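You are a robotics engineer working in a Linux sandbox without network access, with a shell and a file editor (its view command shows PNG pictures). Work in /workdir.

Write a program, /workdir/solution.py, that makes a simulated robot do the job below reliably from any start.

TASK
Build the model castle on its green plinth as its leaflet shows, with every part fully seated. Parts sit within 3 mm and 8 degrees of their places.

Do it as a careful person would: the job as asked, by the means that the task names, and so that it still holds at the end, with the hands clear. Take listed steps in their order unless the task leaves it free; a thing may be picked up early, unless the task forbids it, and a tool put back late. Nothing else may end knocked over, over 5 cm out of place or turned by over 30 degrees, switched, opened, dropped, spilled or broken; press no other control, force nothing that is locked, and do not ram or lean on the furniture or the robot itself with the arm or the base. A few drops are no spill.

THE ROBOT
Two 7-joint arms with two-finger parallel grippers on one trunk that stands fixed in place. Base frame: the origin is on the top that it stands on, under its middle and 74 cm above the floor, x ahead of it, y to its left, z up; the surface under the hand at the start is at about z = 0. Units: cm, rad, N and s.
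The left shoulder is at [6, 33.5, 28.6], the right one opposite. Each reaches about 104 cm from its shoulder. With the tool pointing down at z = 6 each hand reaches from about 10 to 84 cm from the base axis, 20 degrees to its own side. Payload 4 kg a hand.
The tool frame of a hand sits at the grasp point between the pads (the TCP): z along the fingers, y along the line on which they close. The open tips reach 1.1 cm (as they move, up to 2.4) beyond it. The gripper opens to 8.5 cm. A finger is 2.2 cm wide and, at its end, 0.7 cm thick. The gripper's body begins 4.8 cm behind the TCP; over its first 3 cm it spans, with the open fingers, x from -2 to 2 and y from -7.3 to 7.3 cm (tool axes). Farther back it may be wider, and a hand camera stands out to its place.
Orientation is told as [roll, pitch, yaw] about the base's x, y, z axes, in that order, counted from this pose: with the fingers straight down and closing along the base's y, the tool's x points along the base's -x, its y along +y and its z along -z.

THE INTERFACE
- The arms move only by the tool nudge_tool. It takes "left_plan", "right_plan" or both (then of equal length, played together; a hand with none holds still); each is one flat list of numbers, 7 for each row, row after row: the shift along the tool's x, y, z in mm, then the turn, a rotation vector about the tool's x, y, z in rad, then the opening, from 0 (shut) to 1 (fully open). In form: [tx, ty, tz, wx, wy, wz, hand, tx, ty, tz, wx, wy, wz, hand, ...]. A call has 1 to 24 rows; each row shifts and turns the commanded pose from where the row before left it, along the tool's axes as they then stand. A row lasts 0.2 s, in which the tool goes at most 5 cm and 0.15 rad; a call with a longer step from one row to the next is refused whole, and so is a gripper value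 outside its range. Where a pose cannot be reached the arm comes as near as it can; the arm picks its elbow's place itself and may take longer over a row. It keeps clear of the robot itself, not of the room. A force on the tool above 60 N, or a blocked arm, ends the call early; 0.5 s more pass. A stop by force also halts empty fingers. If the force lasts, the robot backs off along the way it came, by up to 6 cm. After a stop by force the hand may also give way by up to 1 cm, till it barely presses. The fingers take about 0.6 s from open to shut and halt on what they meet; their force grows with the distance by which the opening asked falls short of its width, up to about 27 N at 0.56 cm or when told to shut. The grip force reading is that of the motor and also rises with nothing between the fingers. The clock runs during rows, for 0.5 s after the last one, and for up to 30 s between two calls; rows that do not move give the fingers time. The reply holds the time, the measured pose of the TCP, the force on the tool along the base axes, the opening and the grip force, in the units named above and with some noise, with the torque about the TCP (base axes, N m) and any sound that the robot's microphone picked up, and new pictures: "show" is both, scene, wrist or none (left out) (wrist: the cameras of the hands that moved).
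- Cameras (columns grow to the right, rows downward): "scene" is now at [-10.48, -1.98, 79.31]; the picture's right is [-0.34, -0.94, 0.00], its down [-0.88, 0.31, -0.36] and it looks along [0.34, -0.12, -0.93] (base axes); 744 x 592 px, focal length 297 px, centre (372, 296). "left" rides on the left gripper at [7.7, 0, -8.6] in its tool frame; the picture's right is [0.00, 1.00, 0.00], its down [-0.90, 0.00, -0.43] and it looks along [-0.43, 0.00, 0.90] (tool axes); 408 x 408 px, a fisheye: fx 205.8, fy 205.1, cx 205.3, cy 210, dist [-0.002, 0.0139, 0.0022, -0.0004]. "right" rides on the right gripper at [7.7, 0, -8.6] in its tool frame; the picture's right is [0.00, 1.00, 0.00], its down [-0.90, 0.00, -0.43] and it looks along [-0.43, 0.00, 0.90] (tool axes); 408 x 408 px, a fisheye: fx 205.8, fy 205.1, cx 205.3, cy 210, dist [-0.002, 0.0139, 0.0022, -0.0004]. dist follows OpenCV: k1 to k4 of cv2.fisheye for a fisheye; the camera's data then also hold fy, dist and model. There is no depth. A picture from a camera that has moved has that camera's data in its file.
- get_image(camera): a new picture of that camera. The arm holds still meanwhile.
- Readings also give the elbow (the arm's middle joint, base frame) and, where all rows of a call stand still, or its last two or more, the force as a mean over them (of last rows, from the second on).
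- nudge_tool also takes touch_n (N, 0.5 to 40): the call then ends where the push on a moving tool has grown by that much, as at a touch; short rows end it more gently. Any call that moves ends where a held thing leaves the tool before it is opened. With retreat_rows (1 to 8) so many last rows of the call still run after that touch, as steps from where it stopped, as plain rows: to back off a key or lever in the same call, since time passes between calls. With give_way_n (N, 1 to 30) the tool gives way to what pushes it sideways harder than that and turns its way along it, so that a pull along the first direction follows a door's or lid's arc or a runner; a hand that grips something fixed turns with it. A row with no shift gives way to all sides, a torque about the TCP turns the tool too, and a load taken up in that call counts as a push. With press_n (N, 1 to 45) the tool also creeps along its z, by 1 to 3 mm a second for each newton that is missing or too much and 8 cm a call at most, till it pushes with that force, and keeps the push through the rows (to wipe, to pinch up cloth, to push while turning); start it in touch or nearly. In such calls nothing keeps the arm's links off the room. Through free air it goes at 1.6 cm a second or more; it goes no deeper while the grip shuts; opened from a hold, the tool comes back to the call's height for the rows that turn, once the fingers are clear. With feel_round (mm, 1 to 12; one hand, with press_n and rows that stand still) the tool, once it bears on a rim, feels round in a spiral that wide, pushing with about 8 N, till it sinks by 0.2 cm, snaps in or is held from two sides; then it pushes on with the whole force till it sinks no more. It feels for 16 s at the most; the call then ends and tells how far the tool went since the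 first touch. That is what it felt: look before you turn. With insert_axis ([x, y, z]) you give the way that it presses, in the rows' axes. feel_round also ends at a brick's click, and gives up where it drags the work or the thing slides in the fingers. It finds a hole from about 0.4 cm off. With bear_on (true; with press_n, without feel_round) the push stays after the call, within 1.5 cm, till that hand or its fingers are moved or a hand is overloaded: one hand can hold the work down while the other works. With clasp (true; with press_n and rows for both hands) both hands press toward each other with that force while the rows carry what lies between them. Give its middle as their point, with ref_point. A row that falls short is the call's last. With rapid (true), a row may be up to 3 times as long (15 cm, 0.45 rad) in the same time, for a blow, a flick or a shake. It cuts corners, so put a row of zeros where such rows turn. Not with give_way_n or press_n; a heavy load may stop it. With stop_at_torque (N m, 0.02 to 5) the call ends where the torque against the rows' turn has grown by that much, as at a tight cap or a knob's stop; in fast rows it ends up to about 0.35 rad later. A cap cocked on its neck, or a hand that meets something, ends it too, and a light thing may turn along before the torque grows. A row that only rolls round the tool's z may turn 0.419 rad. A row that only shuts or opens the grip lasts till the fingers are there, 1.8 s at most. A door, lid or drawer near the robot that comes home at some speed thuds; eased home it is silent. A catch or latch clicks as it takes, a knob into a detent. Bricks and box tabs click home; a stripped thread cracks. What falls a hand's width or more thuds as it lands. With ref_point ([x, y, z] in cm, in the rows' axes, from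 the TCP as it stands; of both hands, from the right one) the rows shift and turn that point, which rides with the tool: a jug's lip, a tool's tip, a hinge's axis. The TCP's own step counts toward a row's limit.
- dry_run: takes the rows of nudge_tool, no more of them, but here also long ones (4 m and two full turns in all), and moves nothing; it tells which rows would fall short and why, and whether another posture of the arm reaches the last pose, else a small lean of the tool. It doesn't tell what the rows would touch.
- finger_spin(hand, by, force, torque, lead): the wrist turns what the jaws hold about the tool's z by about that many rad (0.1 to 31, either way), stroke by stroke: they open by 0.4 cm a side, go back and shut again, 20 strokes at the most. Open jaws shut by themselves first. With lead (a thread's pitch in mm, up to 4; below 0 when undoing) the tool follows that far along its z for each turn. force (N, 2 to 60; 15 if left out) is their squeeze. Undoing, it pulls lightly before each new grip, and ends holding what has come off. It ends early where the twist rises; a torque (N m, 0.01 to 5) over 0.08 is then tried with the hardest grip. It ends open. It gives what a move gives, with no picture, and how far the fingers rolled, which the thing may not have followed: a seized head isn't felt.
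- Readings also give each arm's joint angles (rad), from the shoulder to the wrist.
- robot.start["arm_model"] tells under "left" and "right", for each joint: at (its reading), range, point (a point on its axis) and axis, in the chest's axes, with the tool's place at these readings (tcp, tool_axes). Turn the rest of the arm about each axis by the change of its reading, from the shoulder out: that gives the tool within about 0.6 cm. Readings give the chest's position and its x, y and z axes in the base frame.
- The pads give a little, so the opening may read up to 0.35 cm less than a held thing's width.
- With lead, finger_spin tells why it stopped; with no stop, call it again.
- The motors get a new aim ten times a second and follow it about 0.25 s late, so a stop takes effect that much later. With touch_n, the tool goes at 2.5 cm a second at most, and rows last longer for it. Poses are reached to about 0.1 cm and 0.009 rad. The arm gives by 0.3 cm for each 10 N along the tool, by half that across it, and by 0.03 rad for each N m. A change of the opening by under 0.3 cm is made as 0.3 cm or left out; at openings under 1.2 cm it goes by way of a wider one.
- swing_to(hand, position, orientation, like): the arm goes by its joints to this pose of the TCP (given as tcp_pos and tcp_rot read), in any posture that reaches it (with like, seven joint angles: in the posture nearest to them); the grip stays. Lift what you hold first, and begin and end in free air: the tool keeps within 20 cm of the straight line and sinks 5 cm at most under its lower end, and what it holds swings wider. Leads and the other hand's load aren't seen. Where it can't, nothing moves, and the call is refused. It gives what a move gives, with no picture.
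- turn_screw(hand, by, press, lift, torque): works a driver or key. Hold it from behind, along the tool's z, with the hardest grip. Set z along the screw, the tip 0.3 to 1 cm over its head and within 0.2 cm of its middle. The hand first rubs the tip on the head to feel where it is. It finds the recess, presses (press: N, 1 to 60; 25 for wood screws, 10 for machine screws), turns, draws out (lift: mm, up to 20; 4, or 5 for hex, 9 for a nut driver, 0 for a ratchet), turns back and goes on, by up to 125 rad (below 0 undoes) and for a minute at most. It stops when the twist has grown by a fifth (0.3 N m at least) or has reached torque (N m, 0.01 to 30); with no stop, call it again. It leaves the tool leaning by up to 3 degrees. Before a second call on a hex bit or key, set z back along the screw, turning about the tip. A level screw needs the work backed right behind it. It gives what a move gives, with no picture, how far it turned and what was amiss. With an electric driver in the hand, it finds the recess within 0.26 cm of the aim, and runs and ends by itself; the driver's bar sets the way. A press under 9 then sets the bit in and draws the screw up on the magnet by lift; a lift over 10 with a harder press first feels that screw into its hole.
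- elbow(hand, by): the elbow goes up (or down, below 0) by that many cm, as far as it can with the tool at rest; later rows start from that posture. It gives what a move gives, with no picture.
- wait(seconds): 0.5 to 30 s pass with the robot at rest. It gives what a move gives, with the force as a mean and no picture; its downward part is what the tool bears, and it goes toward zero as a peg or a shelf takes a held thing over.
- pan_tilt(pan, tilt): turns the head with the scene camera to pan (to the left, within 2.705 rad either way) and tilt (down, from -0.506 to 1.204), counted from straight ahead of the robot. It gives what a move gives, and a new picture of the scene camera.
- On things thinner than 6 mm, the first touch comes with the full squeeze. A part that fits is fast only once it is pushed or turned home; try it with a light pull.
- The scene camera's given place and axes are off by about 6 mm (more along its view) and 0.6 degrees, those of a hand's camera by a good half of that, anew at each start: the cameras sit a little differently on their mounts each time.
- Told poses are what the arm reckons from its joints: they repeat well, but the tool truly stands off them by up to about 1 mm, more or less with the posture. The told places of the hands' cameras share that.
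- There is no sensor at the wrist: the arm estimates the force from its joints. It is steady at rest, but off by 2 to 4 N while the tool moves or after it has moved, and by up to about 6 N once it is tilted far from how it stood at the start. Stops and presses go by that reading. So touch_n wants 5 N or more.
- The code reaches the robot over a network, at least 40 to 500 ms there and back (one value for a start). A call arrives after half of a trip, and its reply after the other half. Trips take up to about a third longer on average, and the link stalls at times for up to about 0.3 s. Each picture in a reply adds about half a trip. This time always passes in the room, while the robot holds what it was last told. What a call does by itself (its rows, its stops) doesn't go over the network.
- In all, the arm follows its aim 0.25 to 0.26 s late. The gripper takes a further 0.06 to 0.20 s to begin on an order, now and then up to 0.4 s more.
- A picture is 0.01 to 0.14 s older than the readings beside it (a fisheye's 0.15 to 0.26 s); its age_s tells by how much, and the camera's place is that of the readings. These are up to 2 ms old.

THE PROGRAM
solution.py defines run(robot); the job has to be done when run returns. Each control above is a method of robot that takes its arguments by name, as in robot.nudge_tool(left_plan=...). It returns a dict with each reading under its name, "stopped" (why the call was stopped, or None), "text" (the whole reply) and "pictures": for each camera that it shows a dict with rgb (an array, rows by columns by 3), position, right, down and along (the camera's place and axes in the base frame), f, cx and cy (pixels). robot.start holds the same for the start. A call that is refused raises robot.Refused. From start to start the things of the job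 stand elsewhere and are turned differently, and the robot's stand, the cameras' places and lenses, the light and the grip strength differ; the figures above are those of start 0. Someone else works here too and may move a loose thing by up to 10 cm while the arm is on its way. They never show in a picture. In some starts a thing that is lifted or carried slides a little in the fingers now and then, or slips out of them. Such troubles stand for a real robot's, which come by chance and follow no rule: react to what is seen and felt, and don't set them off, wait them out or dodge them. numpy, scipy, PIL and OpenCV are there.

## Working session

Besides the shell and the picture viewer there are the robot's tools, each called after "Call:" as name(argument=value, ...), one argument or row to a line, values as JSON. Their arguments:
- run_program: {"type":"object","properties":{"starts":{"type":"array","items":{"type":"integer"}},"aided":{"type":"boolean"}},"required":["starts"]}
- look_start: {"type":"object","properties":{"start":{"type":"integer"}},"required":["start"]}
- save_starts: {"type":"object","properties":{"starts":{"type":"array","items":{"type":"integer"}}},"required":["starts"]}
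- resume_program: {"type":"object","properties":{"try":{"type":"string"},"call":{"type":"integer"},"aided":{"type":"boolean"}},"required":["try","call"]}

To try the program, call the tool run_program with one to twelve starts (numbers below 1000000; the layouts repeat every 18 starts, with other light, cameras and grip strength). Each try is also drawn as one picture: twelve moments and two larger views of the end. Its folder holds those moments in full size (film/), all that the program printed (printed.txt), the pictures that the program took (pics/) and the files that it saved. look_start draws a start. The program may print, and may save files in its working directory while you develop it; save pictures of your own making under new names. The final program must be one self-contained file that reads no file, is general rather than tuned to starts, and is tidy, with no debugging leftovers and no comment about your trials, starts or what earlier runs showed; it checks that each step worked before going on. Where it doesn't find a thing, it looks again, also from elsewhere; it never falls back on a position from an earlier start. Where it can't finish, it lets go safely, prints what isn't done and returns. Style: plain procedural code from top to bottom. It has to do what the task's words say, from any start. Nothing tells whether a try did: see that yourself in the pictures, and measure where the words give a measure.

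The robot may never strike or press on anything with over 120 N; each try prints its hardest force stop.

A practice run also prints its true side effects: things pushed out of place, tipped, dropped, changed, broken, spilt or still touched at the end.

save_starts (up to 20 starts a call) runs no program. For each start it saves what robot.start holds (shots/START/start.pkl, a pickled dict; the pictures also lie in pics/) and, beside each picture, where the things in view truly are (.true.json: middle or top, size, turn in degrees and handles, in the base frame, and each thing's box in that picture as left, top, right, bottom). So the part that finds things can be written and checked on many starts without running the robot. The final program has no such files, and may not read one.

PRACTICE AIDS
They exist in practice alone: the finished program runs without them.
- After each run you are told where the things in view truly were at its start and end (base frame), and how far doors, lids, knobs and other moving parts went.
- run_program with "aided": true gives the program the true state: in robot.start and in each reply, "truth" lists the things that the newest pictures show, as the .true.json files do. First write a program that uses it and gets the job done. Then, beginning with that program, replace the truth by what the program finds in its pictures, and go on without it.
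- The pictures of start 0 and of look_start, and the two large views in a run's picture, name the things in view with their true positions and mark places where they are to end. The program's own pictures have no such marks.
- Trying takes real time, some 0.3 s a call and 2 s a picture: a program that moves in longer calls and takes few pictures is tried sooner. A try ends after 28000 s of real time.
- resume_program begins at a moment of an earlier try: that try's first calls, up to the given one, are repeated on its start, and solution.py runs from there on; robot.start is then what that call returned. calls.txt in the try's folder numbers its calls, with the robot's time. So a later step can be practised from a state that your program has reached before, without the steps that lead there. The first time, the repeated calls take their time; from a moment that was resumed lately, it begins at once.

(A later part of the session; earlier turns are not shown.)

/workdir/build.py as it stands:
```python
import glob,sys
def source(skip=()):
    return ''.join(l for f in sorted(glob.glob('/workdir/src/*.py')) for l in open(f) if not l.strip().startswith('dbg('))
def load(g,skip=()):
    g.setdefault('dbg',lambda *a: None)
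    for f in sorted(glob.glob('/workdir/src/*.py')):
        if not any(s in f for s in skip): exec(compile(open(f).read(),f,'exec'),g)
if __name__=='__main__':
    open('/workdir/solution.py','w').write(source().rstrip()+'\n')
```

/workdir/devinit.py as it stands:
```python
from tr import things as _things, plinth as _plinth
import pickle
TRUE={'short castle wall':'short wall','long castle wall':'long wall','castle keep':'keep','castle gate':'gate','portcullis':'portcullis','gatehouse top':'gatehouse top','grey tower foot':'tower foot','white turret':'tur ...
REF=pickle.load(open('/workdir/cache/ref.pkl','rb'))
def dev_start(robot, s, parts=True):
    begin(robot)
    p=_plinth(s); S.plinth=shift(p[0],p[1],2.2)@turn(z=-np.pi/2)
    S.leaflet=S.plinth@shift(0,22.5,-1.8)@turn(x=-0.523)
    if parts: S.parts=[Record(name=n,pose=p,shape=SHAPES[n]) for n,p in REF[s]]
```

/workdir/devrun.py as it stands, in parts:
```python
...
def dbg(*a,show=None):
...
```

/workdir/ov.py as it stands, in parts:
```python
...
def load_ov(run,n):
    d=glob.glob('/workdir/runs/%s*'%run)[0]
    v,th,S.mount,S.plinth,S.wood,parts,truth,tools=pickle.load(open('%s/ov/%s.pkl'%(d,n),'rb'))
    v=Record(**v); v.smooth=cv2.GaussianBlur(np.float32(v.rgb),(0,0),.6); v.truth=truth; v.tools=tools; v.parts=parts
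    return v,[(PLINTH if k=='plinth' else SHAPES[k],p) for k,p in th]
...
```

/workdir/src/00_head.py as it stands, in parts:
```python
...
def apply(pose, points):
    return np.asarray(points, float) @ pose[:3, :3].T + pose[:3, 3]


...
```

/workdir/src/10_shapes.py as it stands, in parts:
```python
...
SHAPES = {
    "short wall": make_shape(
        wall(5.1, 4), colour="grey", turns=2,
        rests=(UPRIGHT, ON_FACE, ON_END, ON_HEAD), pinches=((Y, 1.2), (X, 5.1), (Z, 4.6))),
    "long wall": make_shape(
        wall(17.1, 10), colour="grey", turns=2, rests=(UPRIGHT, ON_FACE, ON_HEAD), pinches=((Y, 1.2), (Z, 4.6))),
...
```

```bash
cd /workdir && for s in 37 40 47 48; do echo == $s; grep -n "UNSEATED\|INJECT\|TRIAL" runs/023_start$s/dbg.txt | awk -F'|' '{print $1 "|" $2}' | grep -B2 UNSEATED | grep -v "^--" | cut -c1-130; done; cat > seatstat.py <<'E'
import glob,re,sys,numpy as np
rows=[]
for f in sorted(glob.glob('runs/02[0-9]_start*/dbg.txt')+glob.glob('runs/03*/dbg.txt')):
    last=None
    for l in open(f):
        m=re.search(r'\| (touch \d+ \[\S+ \S+ (\S+)\]|pressed (\S+)|felt (\S+))',l)
        if m: last=float(m.group(2) or m.group(3) or m.group(4))
        m=re.search(r'\| seat (\d+) (\d+) (\S+) (\S+) (\S+) (\S+) (\S+) (\S+) T\[(\S+) (\S+) (\S+)\] yaw(\S+) tilt (\d+)/(\d+)',l)
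        if m:
            g=m.groups(); rows.append((f.split('/')[1],int(g[0]),int(g[1]),*map(float,g[2:]),last))
import pickle
R=[r for r in rows]
def bad(r): return np.hypot(r[9],r[10])>.3 or abs(r[11])>.2 or (r[14]>4 and r[14]<170)
for nv in (1,4):
    G=[r for r in R if (r[2]==1)==(nv==1) and not bad(r)]; B=[r for r in R if (r[2]==1)==(nv==1) and bad(r)]
    print(nv,len(G),len(B))
    for name,f in (('seated',lambda r:r[3]),('ratio',lambda r:r[4]/max(r[3],.01)),('off',lambda r:r[5]),('dist',lambda r:r[6]),('height',lambda r:r[15] or 0)):
        print('  good',name,np.round(np.percentile([f(r) for r in G],[0,2,10,50,90,98,100]),2))
    for r in B[:22]: print('   bad',r[0][:3],r[0][-2:],r[1],'sup',r[3],r[4],'off',r[5],'dist',r[6],'T',r[9:12],r[14],'h',r[15])
E
python3 seatstat.py
```

```text
== 37
90: 167  483 | TRIAL {'step': 1, 'drop': 0.79} 87 T[-0.04 0.06 0.04] yaw+0 tilt 0/0
103: 186  519 | INJECT drop [7.11 -7.20 10.40]
108: 199  540 | UNSEATED 1
336: 625 1415 | TRIAL {'step': 6, 'drop': 0.66} 129 T[-0.17 -0.00 -0.06] yaw+0 tilt 0/0
345: 640 1452 | INJECT drop [6.91 8.04 9.56]
352: 652 1478 | UNSEATED 2
416: 791 1760 | TRIAL {'step': 7, 'drop': 0.75} 165 T[-0.03 0.06 -0.03] yaw+0 tilt 0/0
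430: 896 1954 | INJECT drop [17.04 6.82 7.39]
461: 956 2095 | UNSEATED 0
734:1865 4270 | TRIAL {'step': 13, 'drop': 0.2} 67 T[-0.09 0.11 -0.07] yaw+0 tilt 0/0
743:1881 4312 | INJECT drop [7.23 -20.60 13.60]
791:1979 4536 | UNSEATED 14
== 40
79: 170  472 | TRIAL {'step': 1, 'drop': 0.36} 100 T[0.06 0.04 0.01] yaw+0 tilt 0/0
91: 188  508 | INJECT drop [6.45 -3.74 10.99]
97: 204  540 | UNSEATED 1
188: 381  995 | TRIAL {'step': 3, 'drop': 0.83} 83 T[-0.03 0.04 0.02] yaw-0 tilt 0/0
199: 397 1029 | INJECT drop [8.19 20.50 10.85]
205: 412 1062 | UNSEATED 2
== 47
98: 177  555 | TRIAL {'step': 1, 'drop': 0.36} 93 T[0.07 0.10 -0.02] yaw-0 tilt 0/0
109: 196  595 | INJECT drop [0.80 -11.45 8.61]
114: 208  617 | UNSEATED 1
344: 657 1735 | TRIAL {'step': 5, 'drop': 0.22} 135 T[-0.07 -0.13 -0.07] yaw-0 tilt 0/0
355: 672 1766 | INJECT drop [0.25 6.23 13.83]
364: 684 1790 | UNSEATED 0
== 48
111: 225  653 | TRIAL {'step': 2, 'drop': 0.5} 64 T[0.01 -3.66 -0.42] yaw-0 tilt 0/3
124: 243  703 | INJECT drop [-0.58 -7.25 13.22]
130: 256  729 | UNSEATED 1
573:1122 2918 | TRIAL {'step': 11, 'drop': 0.22} 96 T[-0.09 0.05 -0.01] yaw+0 tilt 0/0
585:1143 2976 | INJECT drop [2.36 -10.14 14.00]
594:1154 2998 | UNSEATED 1
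1 198 3
  good seated [0.31 0.37 0.42 0.53 0.61 0.65 0.68]
  good ratio [0.98 1.   1.   1.05 1.16 1.3  1.45]
  good off [0.01 0.02 0.05 0.13 0.29 0.42 0.58]
  good dist [0.02 0.06 0.09 0.19 0.47 0.56 0.77]
  good height [-0.13 -0.06 -0.04  0.01  0.07  0.16  0.24]
   bad 021 39 4 sup 0.49 0.62 off 0.35 dist 0.6 T (-0.16, 0.07, -0.27) 3.0 h 0.15
   bad 023 40 2 sup 0.52 0.62 off 0.26 dist 0.58 T (0.07, -1.95, -0.27) 2.0 h 0.23
   bad 023 48 2 sup 0.43 0.52 off 0.26 dist 0.68 T (0.01, -3.66, -0.42) 3.0 h 0.24
4 242 20
  good seated [0.29 0.35 0.39 0.44 0.5  0.56 0.59]
  good ratio [0.98 1.   1.   1.02 1.07 1.14 1.24]
  good off [0.01 0.02 0.04 0.09 0.16 0.22 0.24]
  good dist [0.04 0.05 0.07 0.13 0.24 0.37 0.41]
  good height [-0.08 -0.08 -0.02  0.02  0.14  0.23  0.24]
   bad 021 38 6 sup 0.23 0.26 off 0.32 dist 0.54 T (-1.25, 0.0, 0.07) 13.0 h 0.16
   bad 021 39 4 sup 0.38 0.45 off 0.14 dist 0.46 T (-0.03, 0.14, -0.28) 3.0 h 0.15
   bad 023 37 1 sup 0.22 0.4 off 0.39 dist 0.89 T (0.01, -0.45, -0.09) 12.0 h -0.047
   bad 023 37 2 sup 0.25 0.42 off 0.38 dist 0.85 T (-0.36, 0.13, -0.13) 10.0 h 0.004
   bad 023 37 0 sup 0.19 0.4 off 0.9 dist 1.3 T (-0.04, 0.71, -0.14) 17.0 h -0.001
   bad 023 40 2 sup 0.39 0.47 off 0.27 dist 0.56 T (0.08, -1.94, -0.27) 2.0 h 0.23
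   bad 023 40 2 sup 0.38 0.48 off 0.4 dist 0.69 T (0.06, -1.99, -0.29) 2.0 h 0.12
   bad 023 47 1 sup 0.19 0.41 off 0.52 dist 1.12 T (-0.05, -0.48, -0.14) 15.0 h -0.022
   bad 023 47 0 sup 0.22 0.42 off 0.54 dist 0.94 T (0.03, -0.41, -0.13) 13.0 h -0.04
   bad 023 48 2 sup 0.31 0.44 off 0.25 dist 0.67 T (0.01, -3.62, -0.43) 3.0 h 0.24
   bad 023 48 1 sup 0.24 0.4 off 0.5 dist 0.91 T (0.0, 0.48, -0.14) 12.0 h 0.24
   bad 023 48 2 sup 0.32 0.45 off 0.24 dist 0.63 T (-0.01, -3.63, -0.41) 3.0 h 0.021
   bad 023 48 2 sup 0.33 0.46 off 0.23 dist 0.65 T (-0.0, -3.61, -0.42) 3.0 h 0.24
   bad 023 48 2 sup 0.36 0.46 off 0.23 dist 0.61 T (0.01, -3.65, -0.42) 3.0 h 0.018
   bad 023 48 2 sup 0.32 0.45 off 0.25 dist 0.67 T (0.0, -3.61, -0.42) 3.0 h 0.024
   bad 023 48 2 sup 0.36 0.48 off 0.29 dist 0.68 T (0.07, -3.77, -0.42) 3.0 h 0.024
   bad 023 48 2 sup 0.35 0.46 off 0.29 dist 0.67 T (0.07, -3.78, -0.41) 3.0 h 0.02
   bad 023 48 2 sup 0.32 0.44 off 0.27 dist 0.62 T (-0.01, -3.71, -0.41) 3.0 h 0.14
   bad 023 48 1 sup 0.22 0.47 off 0.46 dist 0.96 T (-0.12, -0.31, -0.12) 13.0 h 0.14
   bad 023 48 2 sup 0.36 0.46 off 0.26 dist 0.61 T (-0.0, -3.7, -0.4) 3.0 h 0.011
```

```bash
cd /workdir && cat > seatstat2.py <<'E'
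import glob,re,sys,numpy as np,pickle
from devrun import *
rows=[]
for f in sorted(glob.glob('runs/02[0-9]_start*/dbg.txt')):
    for l in open(f):
        m=re.search(r'\| seat (\d+) (\d+) (\S+) (\S+) (\S+) (\S+) (\S+) (\S+) T\[(\S+) (\S+) (\S+)\] yaw(\S+) tilt (\d+)/(\d+) <ov(\d+)>',l)
        if m:
            g=m.groups()
            try: o=pickle.load(open(f.replace('dbg.txt','ov/%s.pkl'%g[-1]),'rb'))
            except Exception: continue
            (n,a),(_,b)=o[1]; sk=SHAPES[n].skin; low=sk[sk[:,2]<0.1]
            rise=(apply(b,low)-apply(a,low))[:,2].max()
            rows.append((f.split('/')[1],int(g[0]),int(g[1]),*map(float,g[2:-1]),rise,n))
def bad(r): return np.hypot(r[9],r[10])>.3 or abs(r[11])>.2 or (r[14]>4 and r[14]<170)
for nv in (1,4):
    G=[r for r in rows if (r[2]==1)==(nv==1) and not bad(r)]; B=[r for r in rows if (r[2]==1)==(nv==1) and bad(r)]
    for n in SHAPES:
        H=[r for r in G if r[-1]==n]
        if H: print(nv,n,len(H),'rise',np.round(np.percentile([r[15] for r in H],[50,90,100]),2),'dist',np.round(np.percentile([r[6] for r in H],[50,90,100]),2),'ratio',np.round(np.percentile([r[4]/r[3] for r in H],[50,90,100]),2),'sup',np.round(np.percentile([r[3] for r in H],[0,10,50]),2))
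    print('bad',[(r[1],round(r[15],2)) for r in B])
E
python3 seatstat2.py
```

```text
1 short wall 39 rise [0.09 0.22 0.32] dist [0.19 0.35 0.48] ratio [1.05 1.11 1.14] sup [0.45 0.5  0.55]
1 long wall 14 rise [0.03 0.1  0.72] dist [0.12 0.17 0.72] ratio [1.01 1.04 1.05] sup [0.53 0.56 0.62]
1 keep 16 rise [0.09 0.24 0.4 ] dist [0.13 0.27 0.43] ratio [1.02 1.07 1.14] sup [0.36 0.45 0.54]
1 gate 14 rise [0.1  0.14 0.21] dist [0.12 0.2  0.23] ratio [1.03 1.08 1.1 ] sup [0.52 0.54 0.6 ]
1 portcullis 16 rise [-0.03  0.    0.07] dist [0.1  0.14 0.16] ratio [1.02 1.06 1.16] sup [0.31 0.39 0.48]
1 gatehouse top 12 rise [0.11 0.19 0.19] dist [0.16 0.23 0.25] ratio [1.02 1.07 1.1 ] sup [0.48 0.5  0.54]
1 tower foot 23 rise [0.23 0.39 0.54] dist [0.42 0.49 0.61] ratio [1.12 1.17 1.37] sup [0.31 0.39 0.46]
1 turret 22 rise [0.19 0.23 0.33] dist [0.36 0.49 0.54] ratio [1.12 1.23 1.26] sup [0.39 0.45 0.51]
1 roof 22 rise [0.15 0.43 0.55] dist [0.37 0.49 0.56] ratio [1.1  1.24 1.45] sup [0.42 0.44 0.54]
1 battlement 14 rise [0.16 0.24 0.25] dist [0.18 0.27 0.27] ratio [1.05 1.1  1.1 ] sup [0.39 0.39 0.44]
1 flag 6 rise [0.34 0.49 0.58] dist [0.35 0.68 0.77] ratio [1.14 1.36 1.4 ] sup [0.35 0.36 0.42]
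bad [(4, np.float64(0.55)), (2, np.float64(0.5)), (2, np.float64(0.61))]
4 short wall 87 rise [0.02 0.07 0.27] dist [0.11 0.18 0.33] ratio [1.02 1.05 1.11] sup [0.29 0.38 0.41]
4 long wall 27 rise [0.01 0.07 0.13] dist [0.11 0.19 0.41] ratio [1.   1.02 1.06] sup [0.39 0.42 0.46]
4 keep 30 rise [0.07 0.09 0.18] dist [0.13 0.18 0.22] ratio [1.02 1.05 1.1 ] sup [0.34 0.39 0.43]
4 gate 8 rise [0.04 0.07 0.07] dist [0.1  0.13 0.14] ratio [1.   1.02 1.02] sup [0.43 0.44 0.48]
4 portcullis 7 rise [-0.07  0.01  0.03] dist [0.19 0.35 0.41] ratio [1.09 1.13 1.14] sup [0.33 0.34 0.35]
4 gatehouse top 25 rise [0.08 0.11 0.13] dist [0.19 0.23 0.3 ] ratio [1.02 1.04 1.07] sup [0.41 0.44 0.47]
4 tower foot 17 rise [0.07 0.16 0.16] dist [0.19 0.37 0.38] ratio [1.02 1.06 1.07] sup [0.41 0.43 0.44]
4 turret 8 rise [0.13 0.18 0.2 ] dist [0.2  0.28 0.39] ratio [1.05 1.05 1.05] sup [0.39 0.4  0.43]
4 roof 18 rise [0.03 0.06 0.09] dist [0.13 0.23 0.24] ratio [1.04 1.08 1.1 ] sup [0.45 0.48 0.5 ]
4 battlement 5 rise [0.03 0.05 0.05] dist [0.07 0.1  0.1 ] ratio [1.   1.02 1.03] sup [0.38 0.4  0.43]
4 flag 10 rise [0.11 0.17 0.18] dist [0.26 0.3  0.31] ratio [1.14 1.2  1.24] sup [0.4  0.4  0.48]
bad [(6, np.float64(0.4)), (4, np.float64(0.34)), (1, np.float64(0.21)), (2, np.float64(0.09)), (0, np.float64(0.31)), (2, np.float64(0.47)), (2, np.float64(0.62)), (1, np.float64(0.35)), (0, np.float64(0.2)), (2, np.float64(0.58)), (1, np.float64(0.21)), (2, np.float64(0.54)), (2, np.float64(0.56)), (2, np.float64(0.53)), (2, np.float64(0.59)), (2, np.float64(0.6)), (2, np.float64(0.61)), (2, np.float64(0.5)), (1, np.float64(0.23)), (2, np.float64(0.52))]
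```

```bash
cd /workdir && cat src/00_head.py src/40_arm.py src/50_looking.py
```

```text
"""Builds the model castle on its plinth, step by step as the leaflet shows.

Lengths are in cm, angles in rad, poses are 4 x 4 matrices in the base frame.
"""
from collections import Counter
from contextlib import suppress
from functools import cache
from itertools import islice, product
from types import SimpleNamespace as Record

import cv2
import numpy as np
from scipy import ndimage
from scipy.optimize import LinearConstraint, linprog, milp
from scipy.spatial import cKDTree
from scipy.spatial.transform import Rotation

HANDS = ("left", "right")
OTHER = {"left": "right", "right": "left"}
SIDE = {"left": 1, "right": -1}
UP = np.array([0.0, 0.0, 1.0])

S = Record()  # the robot and all that is known about the room


class Trouble(Exception):
    """A step did not go as planned."""


# ---------------------------------------------------------------- poses

def shift(x=0.0, y=0.0, z=0.0):
    pose = np.eye(4)
    pose[:3, 3] = x, y, z
    return pose


def turn(x=0.0, y=0.0, z=0.0):
    pose = np.eye(4)
    pose[:3, :3] = cv2.Rodrigues(np.array([x, y, z], float))[0]
    return pose


def frame(x_axis, y_axis, z_axis, origin):
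    pose = np.eye(4)
    pose[:3] = np.array([x_axis, y_axis, z_axis, origin]).T
    return pose


def inv(pose):
    return frame(*pose[:3, :3], -pose[:3, 3] @ pose[:3, :3])


def apply(pose, points):
    return np.asarray(points, float) @ pose[:3, :3].T + pose[:3, 3]


def rotvec(pose):
    return Rotation.from_matrix(pose[:3, :3]).as_rotvec()


def norm(vectors):
    return np.linalg.norm(vectors, axis=-1)


def unit(vectors):
    return vectors / (norm(vectors)[..., None] + 1e-12)


def wrap(angle, period=2 * np.pi):
    return (angle + period / 2) % period - period / 2


def swing(a, b):
    """The rotation vector of the shortest turn from direction a to direction b."""
    axis = np.cross(a, b)
    if norm(axis) < 1e-6 and a @ b < 0:
        axis = np.cross(a, [0.6, 0.7, 0.4]) * 1e-6
    return unit(axis) * np.arctan2(norm(axis), a @ b)


def turned(pose, vector):
    """The pose turned about its own origin by a rotation vector in base axes."""
    return shift(*pose[:3, 3]) @ turn(*vector) @ shift(*-pose[:3, 3]) @ pose


def pointing_down(position, yaw=0.0):
    return shift(*position) @ turn(z=yaw) @ turn(y=np.pi)


# ---------------------------------------------------------------- the arms and what they must miss

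FULL_OPENING = 8.5
ARM_RADIUS = 5.0
JOINT_MARGIN = 0.08
SAG = 2.5  # how far a carried part may slide down in the fingers
CORNERS = np.array(list(product((0, 1), repeat=3)))
BOX_EDGES = np.array([p for p in product(np.linspace(0, 1, 8), repeat=3) if sum(c in (0, 1) for c in p) >= 2])
HAND_POINTS = np.array([(9, 0, -12), (9, 0, -8), (0, 6, -6), (0, -6, -6), (0, 4, 1), (0, -4, 1)])
HOME_JOINTS = np.array([0.55, 0.15, 0.0, 1.85, 0.0, 1.14, 0.0])  # elbow up, tool down, roll in mid-range
PARKED_JOINTS = np.array([0.0, -0.25, 0.0, 1.2, 0.0, 1.7, 0.0])  # high over the other arm's way


def arm_pose(hand, joints):
    """The tool's pose, and a point and the axis of each joint."""
    model, pose = S.arm_model[hand], shift(*S.chest)
    points, axes = [], []
    for axis, point, at, angle in zip(model["axis"], model["point"], model["at"], joints):
        points.append(pose[:3, :3] @ point + pose[:3, 3])
        axes.append(pose[:3, :3] @ axis)
        step = turn(*axis * (angle - at))
        step[:3, 3] = point - step[:3, :3] @ point
        pose = pose @ step
    return pose @ frame(*model["tool_axes"], model["tcp"]), np.array(points), np.array(axes)


def follow(hand, joints, path):
    """The postures in which the arm follows a path of tool poses; None where it cannot."""
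    low, high = S.arm_model[hand]["range"].T
    low, high = np.minimum(low + JOINT_MARGIN, joints - 0.01), np.maximum(high - JOINT_MARGIN, joints + 0.01)
    low[[3, 5]] = np.minimum(0.25, joints[[3, 5]] - 0.01)  # elbow and wrist never straighten
    high[2] = min(high[2], max(1.8, abs(joints[2]) + 0.2))  # nor does the upper arm wind up
    low[2] = -high[2]
    postures = []
    for goal in path:
        for _ in range(6):
            pose, points, axes = arm_pose(hand, joints)
            spin = cv2.Rodrigues(goal[:3, :3] @ pose[:3, :3].T)[0].ravel()
            error = np.r_[(goal[:3, 3] - pose[:3, 3]) / 30, spin]
            if norm(error) < 0.004:
                break
            rates = np.vstack([np.cross(axes, pose[:3, 3] - points).T / 30, axes.T])
            joints = joints + rates.T @ np.linalg.solve(rates @ rates.T + 1e-3 * np.eye(6), error)
        if norm(error) > 0.01 or (joints < low).any() or (joints > high).any():
            return None
        postures.append(Record(joints=joints, pose=goal, points=points))
    return postures


def tip_reach(width):
    """How far the finger tips stand beyond the TCP at an opening."""
    return np.sqrt(5.715 ** 2 - (width / 2 - 0.49) ** 2) - 3.25


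def hand_boxes(width, wider=None):
    """The hand as boxes (x, y and z ranges, tool frame); the fingers sweep from width to wider."""
    wider = wider or width
    near, far, tip, short = width / 2, wider / 2, tip_reach(width), tip_reach(wider)
    finger = [[(-1.1, 1.1), (near, far + 0.7), (short - 3.75, tip)],
              [(-0.8, 0.8), (near + 0.7, far + 1.35), (short - 3.75, tip - 0.55)],
              [(-1.5, 1.5), (near + 0.1, far + 3.1), (-4.8, tip - 3.95)],
              [(-1.0, 1.0), (near + 1.0, min(far + 5.0, 7.3)), (-4.8, tip - 5.7)]]
    mirrored = [[x, (-y[1], -y[0]), z] for x, y, z in finger]
    body = [[(-2.0, 2.0), (-6.2 - far / 4, 6.2 + far / 4), (-9.3, -4.8)],
            [(-3.8, 3.8), (-4.0, 4.0), (-20.0, -7.5)],
            [(3.8, 10.0), (-2.2, 2.2), (-13.5, -7.5)]]
    return np.array(finger + mirrored + body)


def box_points(boxes, step):
    """Points on the faces of boxes."""
    points = []
    for box in boxes:
        grid = np.stack(np.meshgrid(*[np.linspace(a, b, int((b - a) / step) + 2) for a, b in box]), -1)
        grid = grid.reshape(-1, 3)
        points.append(grid[((grid == box[:, 0]) | (grid == box[:, 1])).any(1)])
    return np.vstack(points)


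def box_gap(boxes, pose, points):
    """The least distance from the points to boxes that ride with a pose; below 0 inside."""
    local = apply(inv(pose), points)
    local = local[((local > boxes[:, :, 0].min(0) - 3) & (local < boxes[:, :, 1].max(0) + 3)).all(1)]
    if not len(local):
        return 3.0
    out = np.maximum(boxes[:, None, :, 0] - local, local - boxes[:, None, :, 1])
    return (norm(np.maximum(out, 0)) + np.minimum(out.max(2), 0)).min()


def ground(points):
    """The height of the table, the board or the plinth under points."""
    local = apply(inv(S.plinth), points)[..., :2]
    return np.select([(abs(local) < PLINTH.bounds[:2, 1]).all(-1), (abs(local - BOARD_MIDDLE) < BOARD_SIZE / 2).all(-1)],
                     [PLINTH_TOP, BOARD_TOP])


def ground_gap(boxes, pose):
    """How far boxes that ride with a pose stay above the table and the board."""
    points = apply(pose, (boxes[:, None, :, 0] + BOX_EDGES * np.diff(boxes)[:, None, :, 0]).reshape(-1, 3))
    return (points[:, 2] - ground(points)).min()


def link_balls(points, pose):
    """Middles of the balls that stand for upper arm, forearm and wrist."""
    ends = [points[1], points[3], points[5], apply(pose, [0, 0, -19])]
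    return np.vstack([np.linspace(a, b, n)[1:] for a, b, n in zip(ends, ends[1:], (12, 9, 4))])


def arm_points(hand, posture=None, bare=False):
    """Points on an arm, its hand and what that holds."""
    if posture is None:
        posture = Record(pose=tool(hand), points=arm_pose(hand, joints_of(hand))[1])
    around = unit(np.vstack([CORNERS - 0.5, np.eye(3), -np.eye(3)])) * ARM_RADIUS
    links = (link_balls(posture.points, posture.pose)[:, None] + around).reshape(-1, 3)
    points = [links, apply(posture.pose, box_points(hand_boxes(opening(hand)), 0.7))]
    if S.held[hand] and not bare:
        points.append(apply(posture.pose @ S.held[hand].in_hand, S.held[hand].shape.skin))
    return np.vstack(points)


def robot_points():
    """Points on the trunk and on the columns under the shoulders."""
    angles = np.linspace(0, 2 * np.pi, 30, endpoint=False)
    ring = np.c_[np.cos(angles), np.sin(angles), 0 * angles]
    points = [ring * (4.8 if z < 20 else 5.9) + (6, y, z) for y in (-33, 33) for z in np.arange(0, 35, 1.0)]
    points += [ring * 4.6 + (0, 0, z) for z in np.arange(0, 6, 1.0)]
    points += [ring * 2.2 + (-z / 6, 0, z) for z in np.arange(6, 80, 2.0)]
    return np.vstack(points + [box_points(np.array([[(-12, 8.5), (-2.6, 2.6), (5, 10.5)]]), 1.0)])


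def room_points(without=()):
    """Points on everything that stands on the table."""
    things = [p for p in S.parts + S.holders if p.pose is not None and not any(p is q for q in (*without, *S.held.values()))]
    clamps = box_points(np.array([[(-12.4, 12.4), (-8.4, 8.4), (-0.7, -0.6)]]), 1.0)
    plinth = apply(S.plinth, np.vstack([PLINTH.skin[PLINTH.skin[:, 2] > -0.5], clamps]))
    leaflet = apply(S.leaflet, LEAFLET.skin)
    stand = [leaflet[abs(LEAFLET.skin[:, 0]) > 20.7] * (1, 1, share) for share in np.arange(0, 1, 0.1)]
    return np.vstack([S.robot_points, plinth, leaflet, *stand, *[apply(p.pose, p.shape.skin) for p in things]])


def wall_gap(points):
    """How far points stay from the shelf, and inside the table's right and far edges, where walls rise."""
    u, v, _ = apply(inv(S.plinth), points).T
    shelf = np.hypot(np.maximum(SHELF_FRONT - v, 0), np.maximum(SHELF_UNDERSIDE - points[:, 2], 0))
    return min(TABLE_SIZE[0] / 2 - u.max(), TABLE_SIZE[1] / 2 - v.max(), shelf.min())


def links_gap(postures, tree):
    balls = np.vstack([link_balls(p.points, p.pose) for p in postures])
    own_shoulder = norm(balls - postures[0].points[1]) < 13
    return min(tree.query(balls[~own_shoulder])[0].min(), wall_gap(balls) - 1, balls[:, 2].min() - 2) - ARM_RADIUS


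def links_clear(postures, tree, start=None):
    """Whether an arm keeps a margin in its postures; at first no more than it has at the start."""
    first = min(links_gap([start], tree) - 0.1, 0.5) if start else 0.5
    return links_gap(postures[:3], tree) > first and links_gap(postures[3:] or postures[-1:], tree) > 0.5


def path_clear(hand, poses, points, margin, sag):
    """Whether a hand and its load, even if that sags, keep a margin; at first no more than they begin with."""
    boxes, load = hand_boxes(opening(hand)), S.held[hand]

    def gap(pose):
        bodies = [(boxes, pose)]
        if load:
            bodies += [(load.shape.bounds[None], shift(z=-drop) @ pose @ load.in_hand) for drop in {0, sag}]
        return min(wall_gap(apply(pose, HAND_POINTS)) - 2, *[min(box_gap(*body, points), ground_gap(*body)) for body in bodies])

    start = min(gap(poses[0]), margin) - 0.05
    for k, (a, b) in enumerate(zip(poses, poses[1:])):
        need = start if k < 2 else margin
        if min(gap(b), gap(shift(*(a[:3, 3] - b[:3, 3]) / 2) @ b)) < need:
            return False
    return True


# ---------------------------------------------------------------- moving

def line(start, goal, extra_turns=0, step=4.0, least=1):
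    """Poses along a straight move; the roll about the tool's z may go the long way round."""
    lean = swing(start[:3, 2], goal[:3, 2])
    rest = inv(turn(*lean) @ start) @ goal
    roll = np.arctan2(rest[1, 0], rest[0, 0]) + 2 * np.pi * extra_turns
    way = goal[:3, 3] - start[:3, 3]
    count = max(least, int(np.ceil(max(norm(way) / step, np.hypot(norm(lean), roll) / 0.135))))
    return [shift(*way * s) @ turned(start, lean * s) @ turn(z=roll * s) for s in np.arange(1, count + 1) / count]


def upright(pose, position):
    """The tool set straight down at a position, with the roll that it has in a pose."""
    return shift(*position - pose[:3, 3]) @ turned(pose, swing(pose[:3, 2], -UP))


def retreats(hand, start):
    """Poses to which a hand can back out of a tight spot."""
    return [start @ shift(z=-9), shift(y=SIDE[hand] * 12) @ start]


def routes(hand, start, goal):
    """Ways from one pose in free air to another, the plain ones first."""
    a, b, hub = start[:3, 3], goal[:3, 3], home(hand).pose[:3, 3]
    over = [[p + UP * max(z - p[2], 0) for p in (a, b)] for z in (20, 27, 35)]
    plans = [([], [])]
    plans += [([shift(*p - a) @ start], [shift(*q - b) @ goal]) for p, q in over]
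    plans += [([upright(start, hub)], [upright(goal, hub)])]
    plans += [([shift(*p - a) @ start, upright(start, hub)], [upright(goal, hub), shift(*q - b) @ goal])
              for p, q in over[::2]]
    plans += [([back], []) for back in retreats(hand, start)]
    for before, after in plans:
        stops = [start, *before, *after, goal]
        for extra in (0, 1, -1):
            path = []
            for k, (p, q) in enumerate(zip(stops, stops[1:])):
                if not np.allclose(p, q) or k == len(before):
                    path += line(p, q, extra if k == len(before) else 0)
            yield path


def posture_at(hand, joints):
    pose, points, _ = arm_pose(hand, joints)
    return Record(joints=joints, pose=pose, points=points)


def swivel(posture):
    """How far an arm's elbow has drifted round the line from shoulder to wrist, from straight up."""
    shoulder, elbow, wrist = posture.points[1::2]
    return norm(swing(*unit(np.cross(wrist - shoulder, [UP, elbow - shoulder]))))


def home(hand):
    return posture_at(hand, HOME_JOINTS)


def reach(hand, goal, tree=None, then=()):
    """The posture in which an arm that sets out from home has its tool at the goal and can go on, or None."""
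    start = home(hand)
    for extra in (0, 1, -1):
        way = line(start.pose, goal, extra)[::-3][::-1]
        postures = follow(hand, start.joints, [*way, *then])
        if postures:
            return postures[len(way) - 1] if tree is None or links_clear(postures[len(way) - 1:], tree) else None
    return None


def obstacles(hand, without=()):
    """Points on all that an arm has to miss."""
    return np.vstack([room_points(without), arm_points(OTHER[hand])])


def paced(postures):
    """A path through postures in rows so short that the arm has no cause to pick another place for its elbow."""
    return [pose for a, b in zip(postures, postures[1:])
            for pose in line(a.pose, b.pose, least=int(abs(b.joints - a.joints).max() / 0.18) + 1)]


def find_route(hand, goal, then=(), margin=1.5, tidy=True):
    """A clear path to the goal from which the arm can go on through the poses of then."""
    points = obstacles(hand)
    tree, now = cKDTree(points), posture_at(hand, joints_of(hand))
    now.pose = S.command[hand]
    for path in routes(hand, now.pose, goal):
        postures = follow(hand, now.joints, [*path, *then])
        if not postures or tidy and swivel(postures[-1]) > 0.6 or not links_clear(postures, tree, now):
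            continue
        if path_clear(hand, [now.pose, *path], points, margin, SAG if tidy else 0):
            return paced([now, *postures[:len(path)]])
    return None


def tool(hand):
    """The measured pose of a tool."""
    pose = shift(*S.reading[hand + "_tcp_pos"])
    pose[:3, :3] = Rotation.from_euler("xyz", S.reading[hand + "_tcp_rot"]).as_matrix()
    return pose @ turn(y=np.pi)


def joints_of(hand):
    return np.array(S.reading[hand + "_joint angles"], float)


def opening(hand):
    return min(S.reading[hand + "_grip_width"], FULL_OPENING)


def order(control, **arguments):
    """Calls one of the robot's controls, keeps its readings and makes sure that the hands still hold their parts."""
    try:
        S.reading = getattr(S.robot, control)(**arguments)
    except S.robot.Refused as refusal:
        raise Trouble(f"{control} was refused: {refusal}") from None
    if "left the tool" in str(S.reading["stopped"]):
        S.reading = {**S.robot.wait(seconds=1), "stopped": S.reading["stopped"]}  # the fingers are still closing
    for hand, part in S.held.items():
        if part and opening(hand) < 0.08:
            S.held[hand] = None
            if not holder_of(part):
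                lose(part, tool(hand)[:3, 3])
            raise Trouble(f"the {part.name} has slipped out of the {hand} hand")


def play(hand, path, width=None, **options):
    """Sends a path as rows; returns False if the robot ended it early."""
    if width is not None:
        S.grip[hand] = float(np.clip(width / FULL_OPENING, 0, 1))
    for first in range(0, len(path), 24):
        rows = []
        for pose in path[first:first + 24]:
            step = inv(S.command[hand]) @ pose
            rows += [*step[:3, 3] * 10, *rotvec(step), S.grip[hand]]
            S.command[hand] = pose
        order("nudge_tool", **{hand + "_plan": [round(float(v), 6) for v in rows]}, **options)
        ended = S.reading["stopped"] or "out of reach" in S.reading["text"]
        lag = inv(S.command[hand]) @ tool(hand)
        share = 1 if ended or options or norm(lag[:3, 3]) > 0.25 else 0.5  # small lags are mostly play in the joints
        S.command[hand] = S.command[hand] @ shift(*lag[:3, 3] * share) @ turn(*rotvec(lag) * share)
        if ended:
            return False
    return True


def move(hand, goal, width=None, step=4.0):
    """A straight move that is expected to meet nothing."""
    if not play(hand, line(S.command[hand], goal, step=step), width):
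        raise Trouble(f"the {hand} hand did not get there: {S.reading['stopped'] or 'out of reach'}")


def raise_elbow(hand):
    """Undoes the drift of an elbow, with the tool at rest, if there is room for that."""
    way = [posture_at(hand, joints_of(hand))]
    for _ in range(40):
        pose, points, axes = arm_pose(hand, way[-1].joints)
        spare = np.linalg.svd(np.vstack([np.cross(axes, pose[:3, 3] - points).T, axes.T]))[2][-1]
        way.append(max((posture_at(hand, way[-1].joints + step * spare) for step in (0.08, -0.08)), key=lambda p: p.points[3, 2]))
    if swivel(way[0]) > 0.3 and abs(way[-1].joints[2]) < abs(way[0].joints[2]):
        if links_clear(way[::2], cKDTree(obstacles(hand)), way[0]):
            dbg('elbow', hand, joints_of(hand))
            order("elbow", hand=hand, by=30)
            S.command[hand] = tool(hand)


def go_home(hand):
    """Brings an arm back to the posture that all plans start from, or as near to that as it safely can."""
    goal, start = home(hand).pose, S.command[hand]
    higher = [shift(z=z - start[2, 3]) @ start for z in (30, 22) if z > start[2, 3] + 1]
    for stop in (goal, upright(start, goal[:3, 3]), *higher, *retreats(hand, start)):
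        path = find_route(hand, stop, tidy=False)
        if path and play(hand, path):
            break
    raise_elbow(hand)
    points, now = obstacles(hand), joints_of(hand)
    for joints in (HOME_JOINTS, PARKED_JOINTS) if abs(now - HOME_JOINTS).max() > 0.15 else ():
        way = [posture_at(hand, between) for between in np.linspace(now, joints, 12)]
        if links_clear(way, cKDTree(points), way[0]) and path_clear(hand, [p.pose for p in way], points, 2.9, SAG):
            angles = Rotation.from_matrix((way[-1].pose @ turn(y=-np.pi))[:3, :3]).as_euler("xyz")
            dbg('swing', hand, joints_of(hand), joints)
            with suppress(Trouble):
                order("swing_to", hand=hand, position=way[-1].pose[:3, 3].tolist(), orientation=angles.tolist(), like=joints.tolist())
            S.command[hand] = tool(hand)
            return


def travel(hand, goal, then=(), margin=1.5):
    """Goes to a pose in free air, round whatever is in the way; a pose that it can't get to is noted."""
    raise_elbow(hand)
    path = find_route(hand, goal, then, margin)
    if path is None:
        go_home(hand)
        path = find_route(hand, goal, then, margin, tidy=False)
    if path is None or not play(hand, path):
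        if path is None or not S.reading["stopped"]:
            S.dead_ends.append((hand, goal))
        raise Trouble(f"the {hand} hand did not get there: {path and S.reading['stopped'] or 'no way'}")


def dead_end(hand, pose):
    """Whether a hand has failed at about this pose before."""
    return any(hand == failed and norm(pose[:2, 3] - tried[:2, 3]) < 2.5 and norm(rotvec(inv(tried) @ pose)) < 0.2
               for failed, tried in S.dead_ends)


def set_fingers(hand, width):
    play(hand, [S.command[hand]], width)


def park(hand):
    """Takes a hand out of the other's way."""
    goal = posture_at(hand, PARKED_JOINTS).pose
    if norm(tool(hand)[:3, 3] - goal[:3, 3]) > 2:
        travel(hand, goal)


# ---------------------------------------------------------------- looking

CLEAR_VIEW = 0.23  # from the tool's z to the middle of what a hand's camera sees beside the fingers
FIXED_BOXES = np.array([[(2, 10), (29, 37), (0, 33)], [(2, 10), (-37, -29), (0, 33)],
                        [(-12, 8.5), (-2.6, 2.6), (5, 10.5)], [(-4, 4), (-4, 4), (0, 5)]])


def arm_blockers(hand, own_camera):
    """An arm as boxes that block a camera's view."""
    boxes = hand_boxes(opening(hand))
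    points = arm_pose(hand, joints_of(hand))[1]
    ends = [points[1], points[3], points[5], apply(tool(hand), [0, 0, -19])]
    links = [(np.array([[(-4.5, 4.5), (-4.5, 4.5), (-4, norm(b - a) + 4)]]), shift(*a) @ turn(*swing(UP, unit(b - a))))
             for a, b in zip(ends, ends[1:])]
    return [(boxes[:-2], tool(hand)), links[0]] if own_camera else [(boxes, tool(hand)), *links]


def photograph(camera):
    """A new view, which knows what of the robot stood in its way."""
    view = make_view(S.robot.get_image(camera=camera)["pictures"][camera], camera)
    view.blockers = [(FIXED_BOXES, np.eye(4))] + [b for hand in HANDS for b in arm_blockers(hand, hand == camera)]
    return view


def overview(pans):
    """Views of the head camera."""
    views = []
    for pan in pans:
        order("pan_tilt", pan=pan, tilt=1.2)
        views.append(photograph("scene"))
    return views


def look_from(hand, eye, target, rolls=np.arange(12) * np.pi / 6):
    """Takes a hand's camera to eye, turned to target; gives its view, or None if it can't get there."""
    raise_elbow(hand)
    aim = turn(*swing(-UP, unit(target - eye)))
    goals = [aim @ pointing_down((0, 0, 0), roll) @ turn(y=CLEAR_VIEW) for roll in rolls]
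    goals = [shift(*eye - apply(goal, S.camera_place[hand])) @ goal for goal in goals]
    points, boxes = obstacles(hand), hand_boxes(opening(hand))
    tree = cKDTree(points)
    for goal in sorted(goals, key=lambda goal: norm(rotvec(inv(S.command[hand]) @ goal))):
        if min(box_gap(boxes, goal, points), ground_gap(boxes, goal)) > 2.9 and reach(hand, goal, tree):
            start, path = S.command[hand], find_route(hand, goal)
            if path and play(hand, path):
                view = photograph(hand)
                view.way_back = [start, *path][-2::-1]
                return view
    return None


def find_plinth(views):
    """The plinth's rough pose: where its outline best fits the green in the views; None if nowhere."""
    spots = np.stack(np.meshgrid(np.arange(0, 70, 0.4), np.arange(-55, 55, 0.4), PLINTH_TOP, indexing="ij"), -1)
    flat = spots.reshape(-1, 3)
    seen = np.array([unblocked(view, flat) for view in views])
    green = np.array([tints(sample(view.smooth, project(view, flat)))[:, 1] > 0.25 for view in views])
    votes = (((green - 0.5) * seen).sum(0) / (seen.sum(0) + 0.1)).reshape(spots.shape[:2])
    around = np.stack(np.meshgrid(*[np.arange(-42, 43) * 0.4] * 2, 0, indexing="ij"), -1)[:, :, 0]
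    best = Record(score=0.3, pose=None)
    for yaw in np.arange(-0.6, 0.61, 0.03) - np.pi / 2:
        beyond = (abs(apply(turn(z=-yaw), around)[..., :2]) - PLINTH.bounds[:2, 1]).max(-1)
        pattern = np.where(beyond < 0, 1.0, np.where(beyond < 2, -1.0, 0.0))
        scores = cv2.filter2D(votes, -1, pattern).ravel() * 2 / abs(pattern).sum()
        if scores.max() > best.score:
            best = Record(score=scores.max(), pose=shift(*flat[scores.argmax()]) @ turn(z=yaw))
    return best.pose


def find_leaflet(views):
    """The leaflet's pose; it leans on its stand somewhere behind the board."""
    spread, from_head = (2, 2, 0.003, 0.0003, 0.0003, 0.05), [view for view in views if view.camera == "scene"]
    leaning = S.plinth @ shift(z=LEAFLET_FOOT - PLINTH_TOP) @ turn(x=-LEAFLET_LEAN)
    starts = [shift(*S.plinth[:3, :2] @ (u, v)) @ leaning for u in np.arange(-9, 10, 3) for v in (20, 23, 26)]
    rough = max((fit_pose(LEAFLET, start, from_head, spread, (10, 10, 6, 4)) for start in starts), key=lambda fit: fit.support)
    fits = [fit_pose(LEAFLET, shift(x) @ rough.pose, views, spread, (8, 5, 4, 3, 2)) for x in (-1.5, -0.7, 0, 0.7)]
    return max(fits, key=lambda fit: fit.support).pose


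def on_table(u, v, z):
    """A point given along the plinth's right and back, and over the table."""
    return apply(S.plinth, (u, v, z - PLINTH_TOP))


def view_plinth(hand):
    """Views of the plinth from three sides."""
    views = [look_from(hand, on_table(7 * np.sin(roll), -6 * np.cos(roll), 23), S.plinth[:3, 3], (roll,))
             for roll in SIDE[hand] * np.array([0.3, 1.7, 3.1])]
    return [view for view in views if view]


def view_table(offset=0.0, height=26.0):
    """Views from a grid over the table, each from the hand that can get there."""
    across, back = np.arange(-49, 50, 14) + offset, np.arange(-24, 25, 12) + offset / 2
    spots = [on_table(u, v, 0) for k, u in enumerate(across) for v in back[::1 if k % 2 else -1]]
    views = []
    for hand, reach_over, slant in (("left", 0, 0), ("right", 30, 0), ("right", 0, 1), ("left", 30, 0), ("left", 0, 1)):
        park(OTHER[hand])
        for spot in [p for p in spots if SIDE[hand] * p[1] > -reach_over]:
            away = spot - (6, SIDE[hand] * 33, 0)
            if slant and norm(away) > 25:
                continue
            eye = spot + UP * height + slant * 14 * unit(away + (8, 0, 0))
            view = look_from(hand, eye, spot)
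            if view:
                views.append(view)
                spots = [p for p in spots if p is not spot]
    return views
```

```bash
cd /workdir && for s in 37 40 47 48; do echo == $s; grep "NOT BUILT" runs/023_start$s/dbg.txt | cut -c1-100; done; echo; grep -n "no room" runs/023_start40/dbg.txt | head -2; awk '/UNSEATED 2/{f=1} f{print; n++} n>34{exit}' runs/023_start40/dbg.txt | cut -c1-170
```

```text
== 37
1691 3796 | TRIAL {'step': 10, 'drop': 0.79} 477 NOT BUILT
== 40
 484 1313 | TRIAL {'step': 4, 'drop': 0.22} 103 NOT BUILT
 490 1339 | TRIAL {'step': 7, 'drop': 0.86} 4 NOT BUILT
 496 1365 | TRIAL {'step': 8, 'drop': 0.47} 4 NOT BUILT
 502 1390 | TRIAL {'step': 13, 'drop': 0.51} 4 NOT BUILT
== 47
1590 4014 | TRIAL {'step': 14, 'drop': 0.71} 80 NOT BUILT
== 48
 947 2480 | TRIAL {'step': 8, 'drop': 0.79} 188 NOT BUILT
1629 4209 | TRIAL {'step': 14, 'drop': 0.49} 382 NOT BUILT

253: 481 1295 | TROUBLE there is no room for the long wall
255: 482 1301 | TROUBLE there is no room for the long wall
 412 1062 | UNSEATED 2
 412 1062 | seat 1 4 0.41 0.41 0.04 0.07 0.50 0 T[0.05 -0.09 0.01] yaw-0 tilt 0/0 <ov41>
 412 1063 | seat 0 4 0.44 0.44 0.08 0.12 0.45 0 T[0.07 -0.09 0.01] yaw-0 tilt 0/0 <ov42>
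 423 1081 | recheck gatehouse top 0.67 0.62 0.40 [0.013 -0.003 0.050] T[-0.02 0.02 -0.03] yaw+0 tilt 1/0
 423 1081 | recheck tower foot 0.77 0.70 0.46 [0.19 0.01 -0.26] T[-0.15 0.00 0.20] yaw+0 tilt 2/0
 423 1082 | search 1 ((gate 0.69 [40.56 29.18 4.16] T[0.06 -0.02 -0.04] yaw-0 tilt 0/0))
 423 1082 | STEP 2 long wall
 427 1095 | elbow left [0.64 0.84 0.81 1.56 -0.81 1.60 -2.16]
 431 1106 | elbow left [0.22 0.48 -1.03 2.10 0.94 1.01 1.83]
 434 1111 | recheck long wall 0.76 0.70 0.56 [0.003 0.044 -0.043] T[0.02 -1.77 0.05] yaw-0 tilt 2/2
 434 1111 | recheck tower foot 0.77 0.75 0.52 [0.03 0.08 0.09] T[0.04 0.01 -0.06] yaw+0 tilt 0/0
 434 1111 | inspected long wall 3 0.70 0.56 [0.003 0.044 -0.043] T[0.02 -1.73 0.00] yaw-0 tilt 2/2
 434 1112 | pick left place 1.20 0.45 0.60 0.00 0.04
 435 1113 | elbow left [0.50 1.07 -0.36 0.94 0.29 1.85 2.27]
 439 1121 | before grip 0.55 0.67 [-0.024 -0.017 0.000] T[-0.00 -1.75 0.00] yaw-0 tilt 2/2 <ov43>
 442 1126 | closed 0.06 False 1.21 1.20 (-1.40 0.10 -0.70)
 443 1129 | action place
 443 1129 | elbow left [1.35 0.56 1.12 2.10 -0.60 0.90 -1.45]
 446 1134 | hold long wall 0.63 0.65 0.12 [-0.07 0.03 0.00] T[0.05 -1.86 0.04] yaw+0 tilt 0/1 <ov44>
 446 1134 | plinth 0.43 [-0.14 -0.05 -0.00] -2.26
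 449 1143 | hold long wall 0.55 0.56 0.17 [-0.08 0.03 -0.00] T[0.03 -1.85 0.01] yaw+0 tilt 1/1 <ov45>
 449 1143 | plinth 0.73 [0.14 0.07 0.01] -0.27
 451 1147 | touch 0 [-0.01 0.00 0.56] (0.60 -0.70 1.00) True T[-0.04 -1.88 -0.59] yaw-0 tilt 0/0
 452 1150 | pressed 0.39 (-0.70 -1.00 8.90) T[-0.04 -1.78 -0.29] yaw-0 tilt 0/2
 454 1154 | hold long wall 0.52 0.58 0.97 [0.19 0.03 0.01] T[-0.01 -1.73 0.14] yaw-0 tilt 2/2 <ov46>
 454 1154 | plinth 0.72 [0.039 0.015 -0.007] 0.00
 456 1159 | touch 1 [-0.05 0.01 0.68] (0.60 -0.90 -1.20) True T[-0.00 -1.76 -0.59] yaw-0 tilt 0/1
 457 1161 | pressed 0.51 (-2.40 -0.50 10.20) T[-0.00 -1.76 -0.29] yaw-0 tilt 0/2
 459 1165 | hold long wall 0.36 0.50 5.95 [0.08 0.02 -0.00] T[-0.01 -1.80 0.29] yaw+0 tilt 2/2 <ov47>
 459 1165 | plinth 0.69 [-0.007 -0.005 0.010] 1.13
 461 1171 | touch 2 [-0.17 -0.05 0.52] (1.30 -0.40 -1.40) True T[0.09 -1.96 -0.28] yaw-0 tilt 0/2
 462 1174 | pressed 0.54 (-1.60 2.40 12.60) T[-0.01 -1.86 -0.28] yaw-0 tilt 0/2
 463 1228 | felt 0.49 False T[-0.01 -1.76 -0.28] yaw-0 tilt 0/2
 465 1233 | hold long wall 0.40 0.52 10.47 [0.047 0.027 0.000] T[0.01 -1.84 0.28] yaw+0 tilt 1/3 <ov48>
 465 1233 | plinth 0.73 [-0.035 -0.036 -0.005] 1.77
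```

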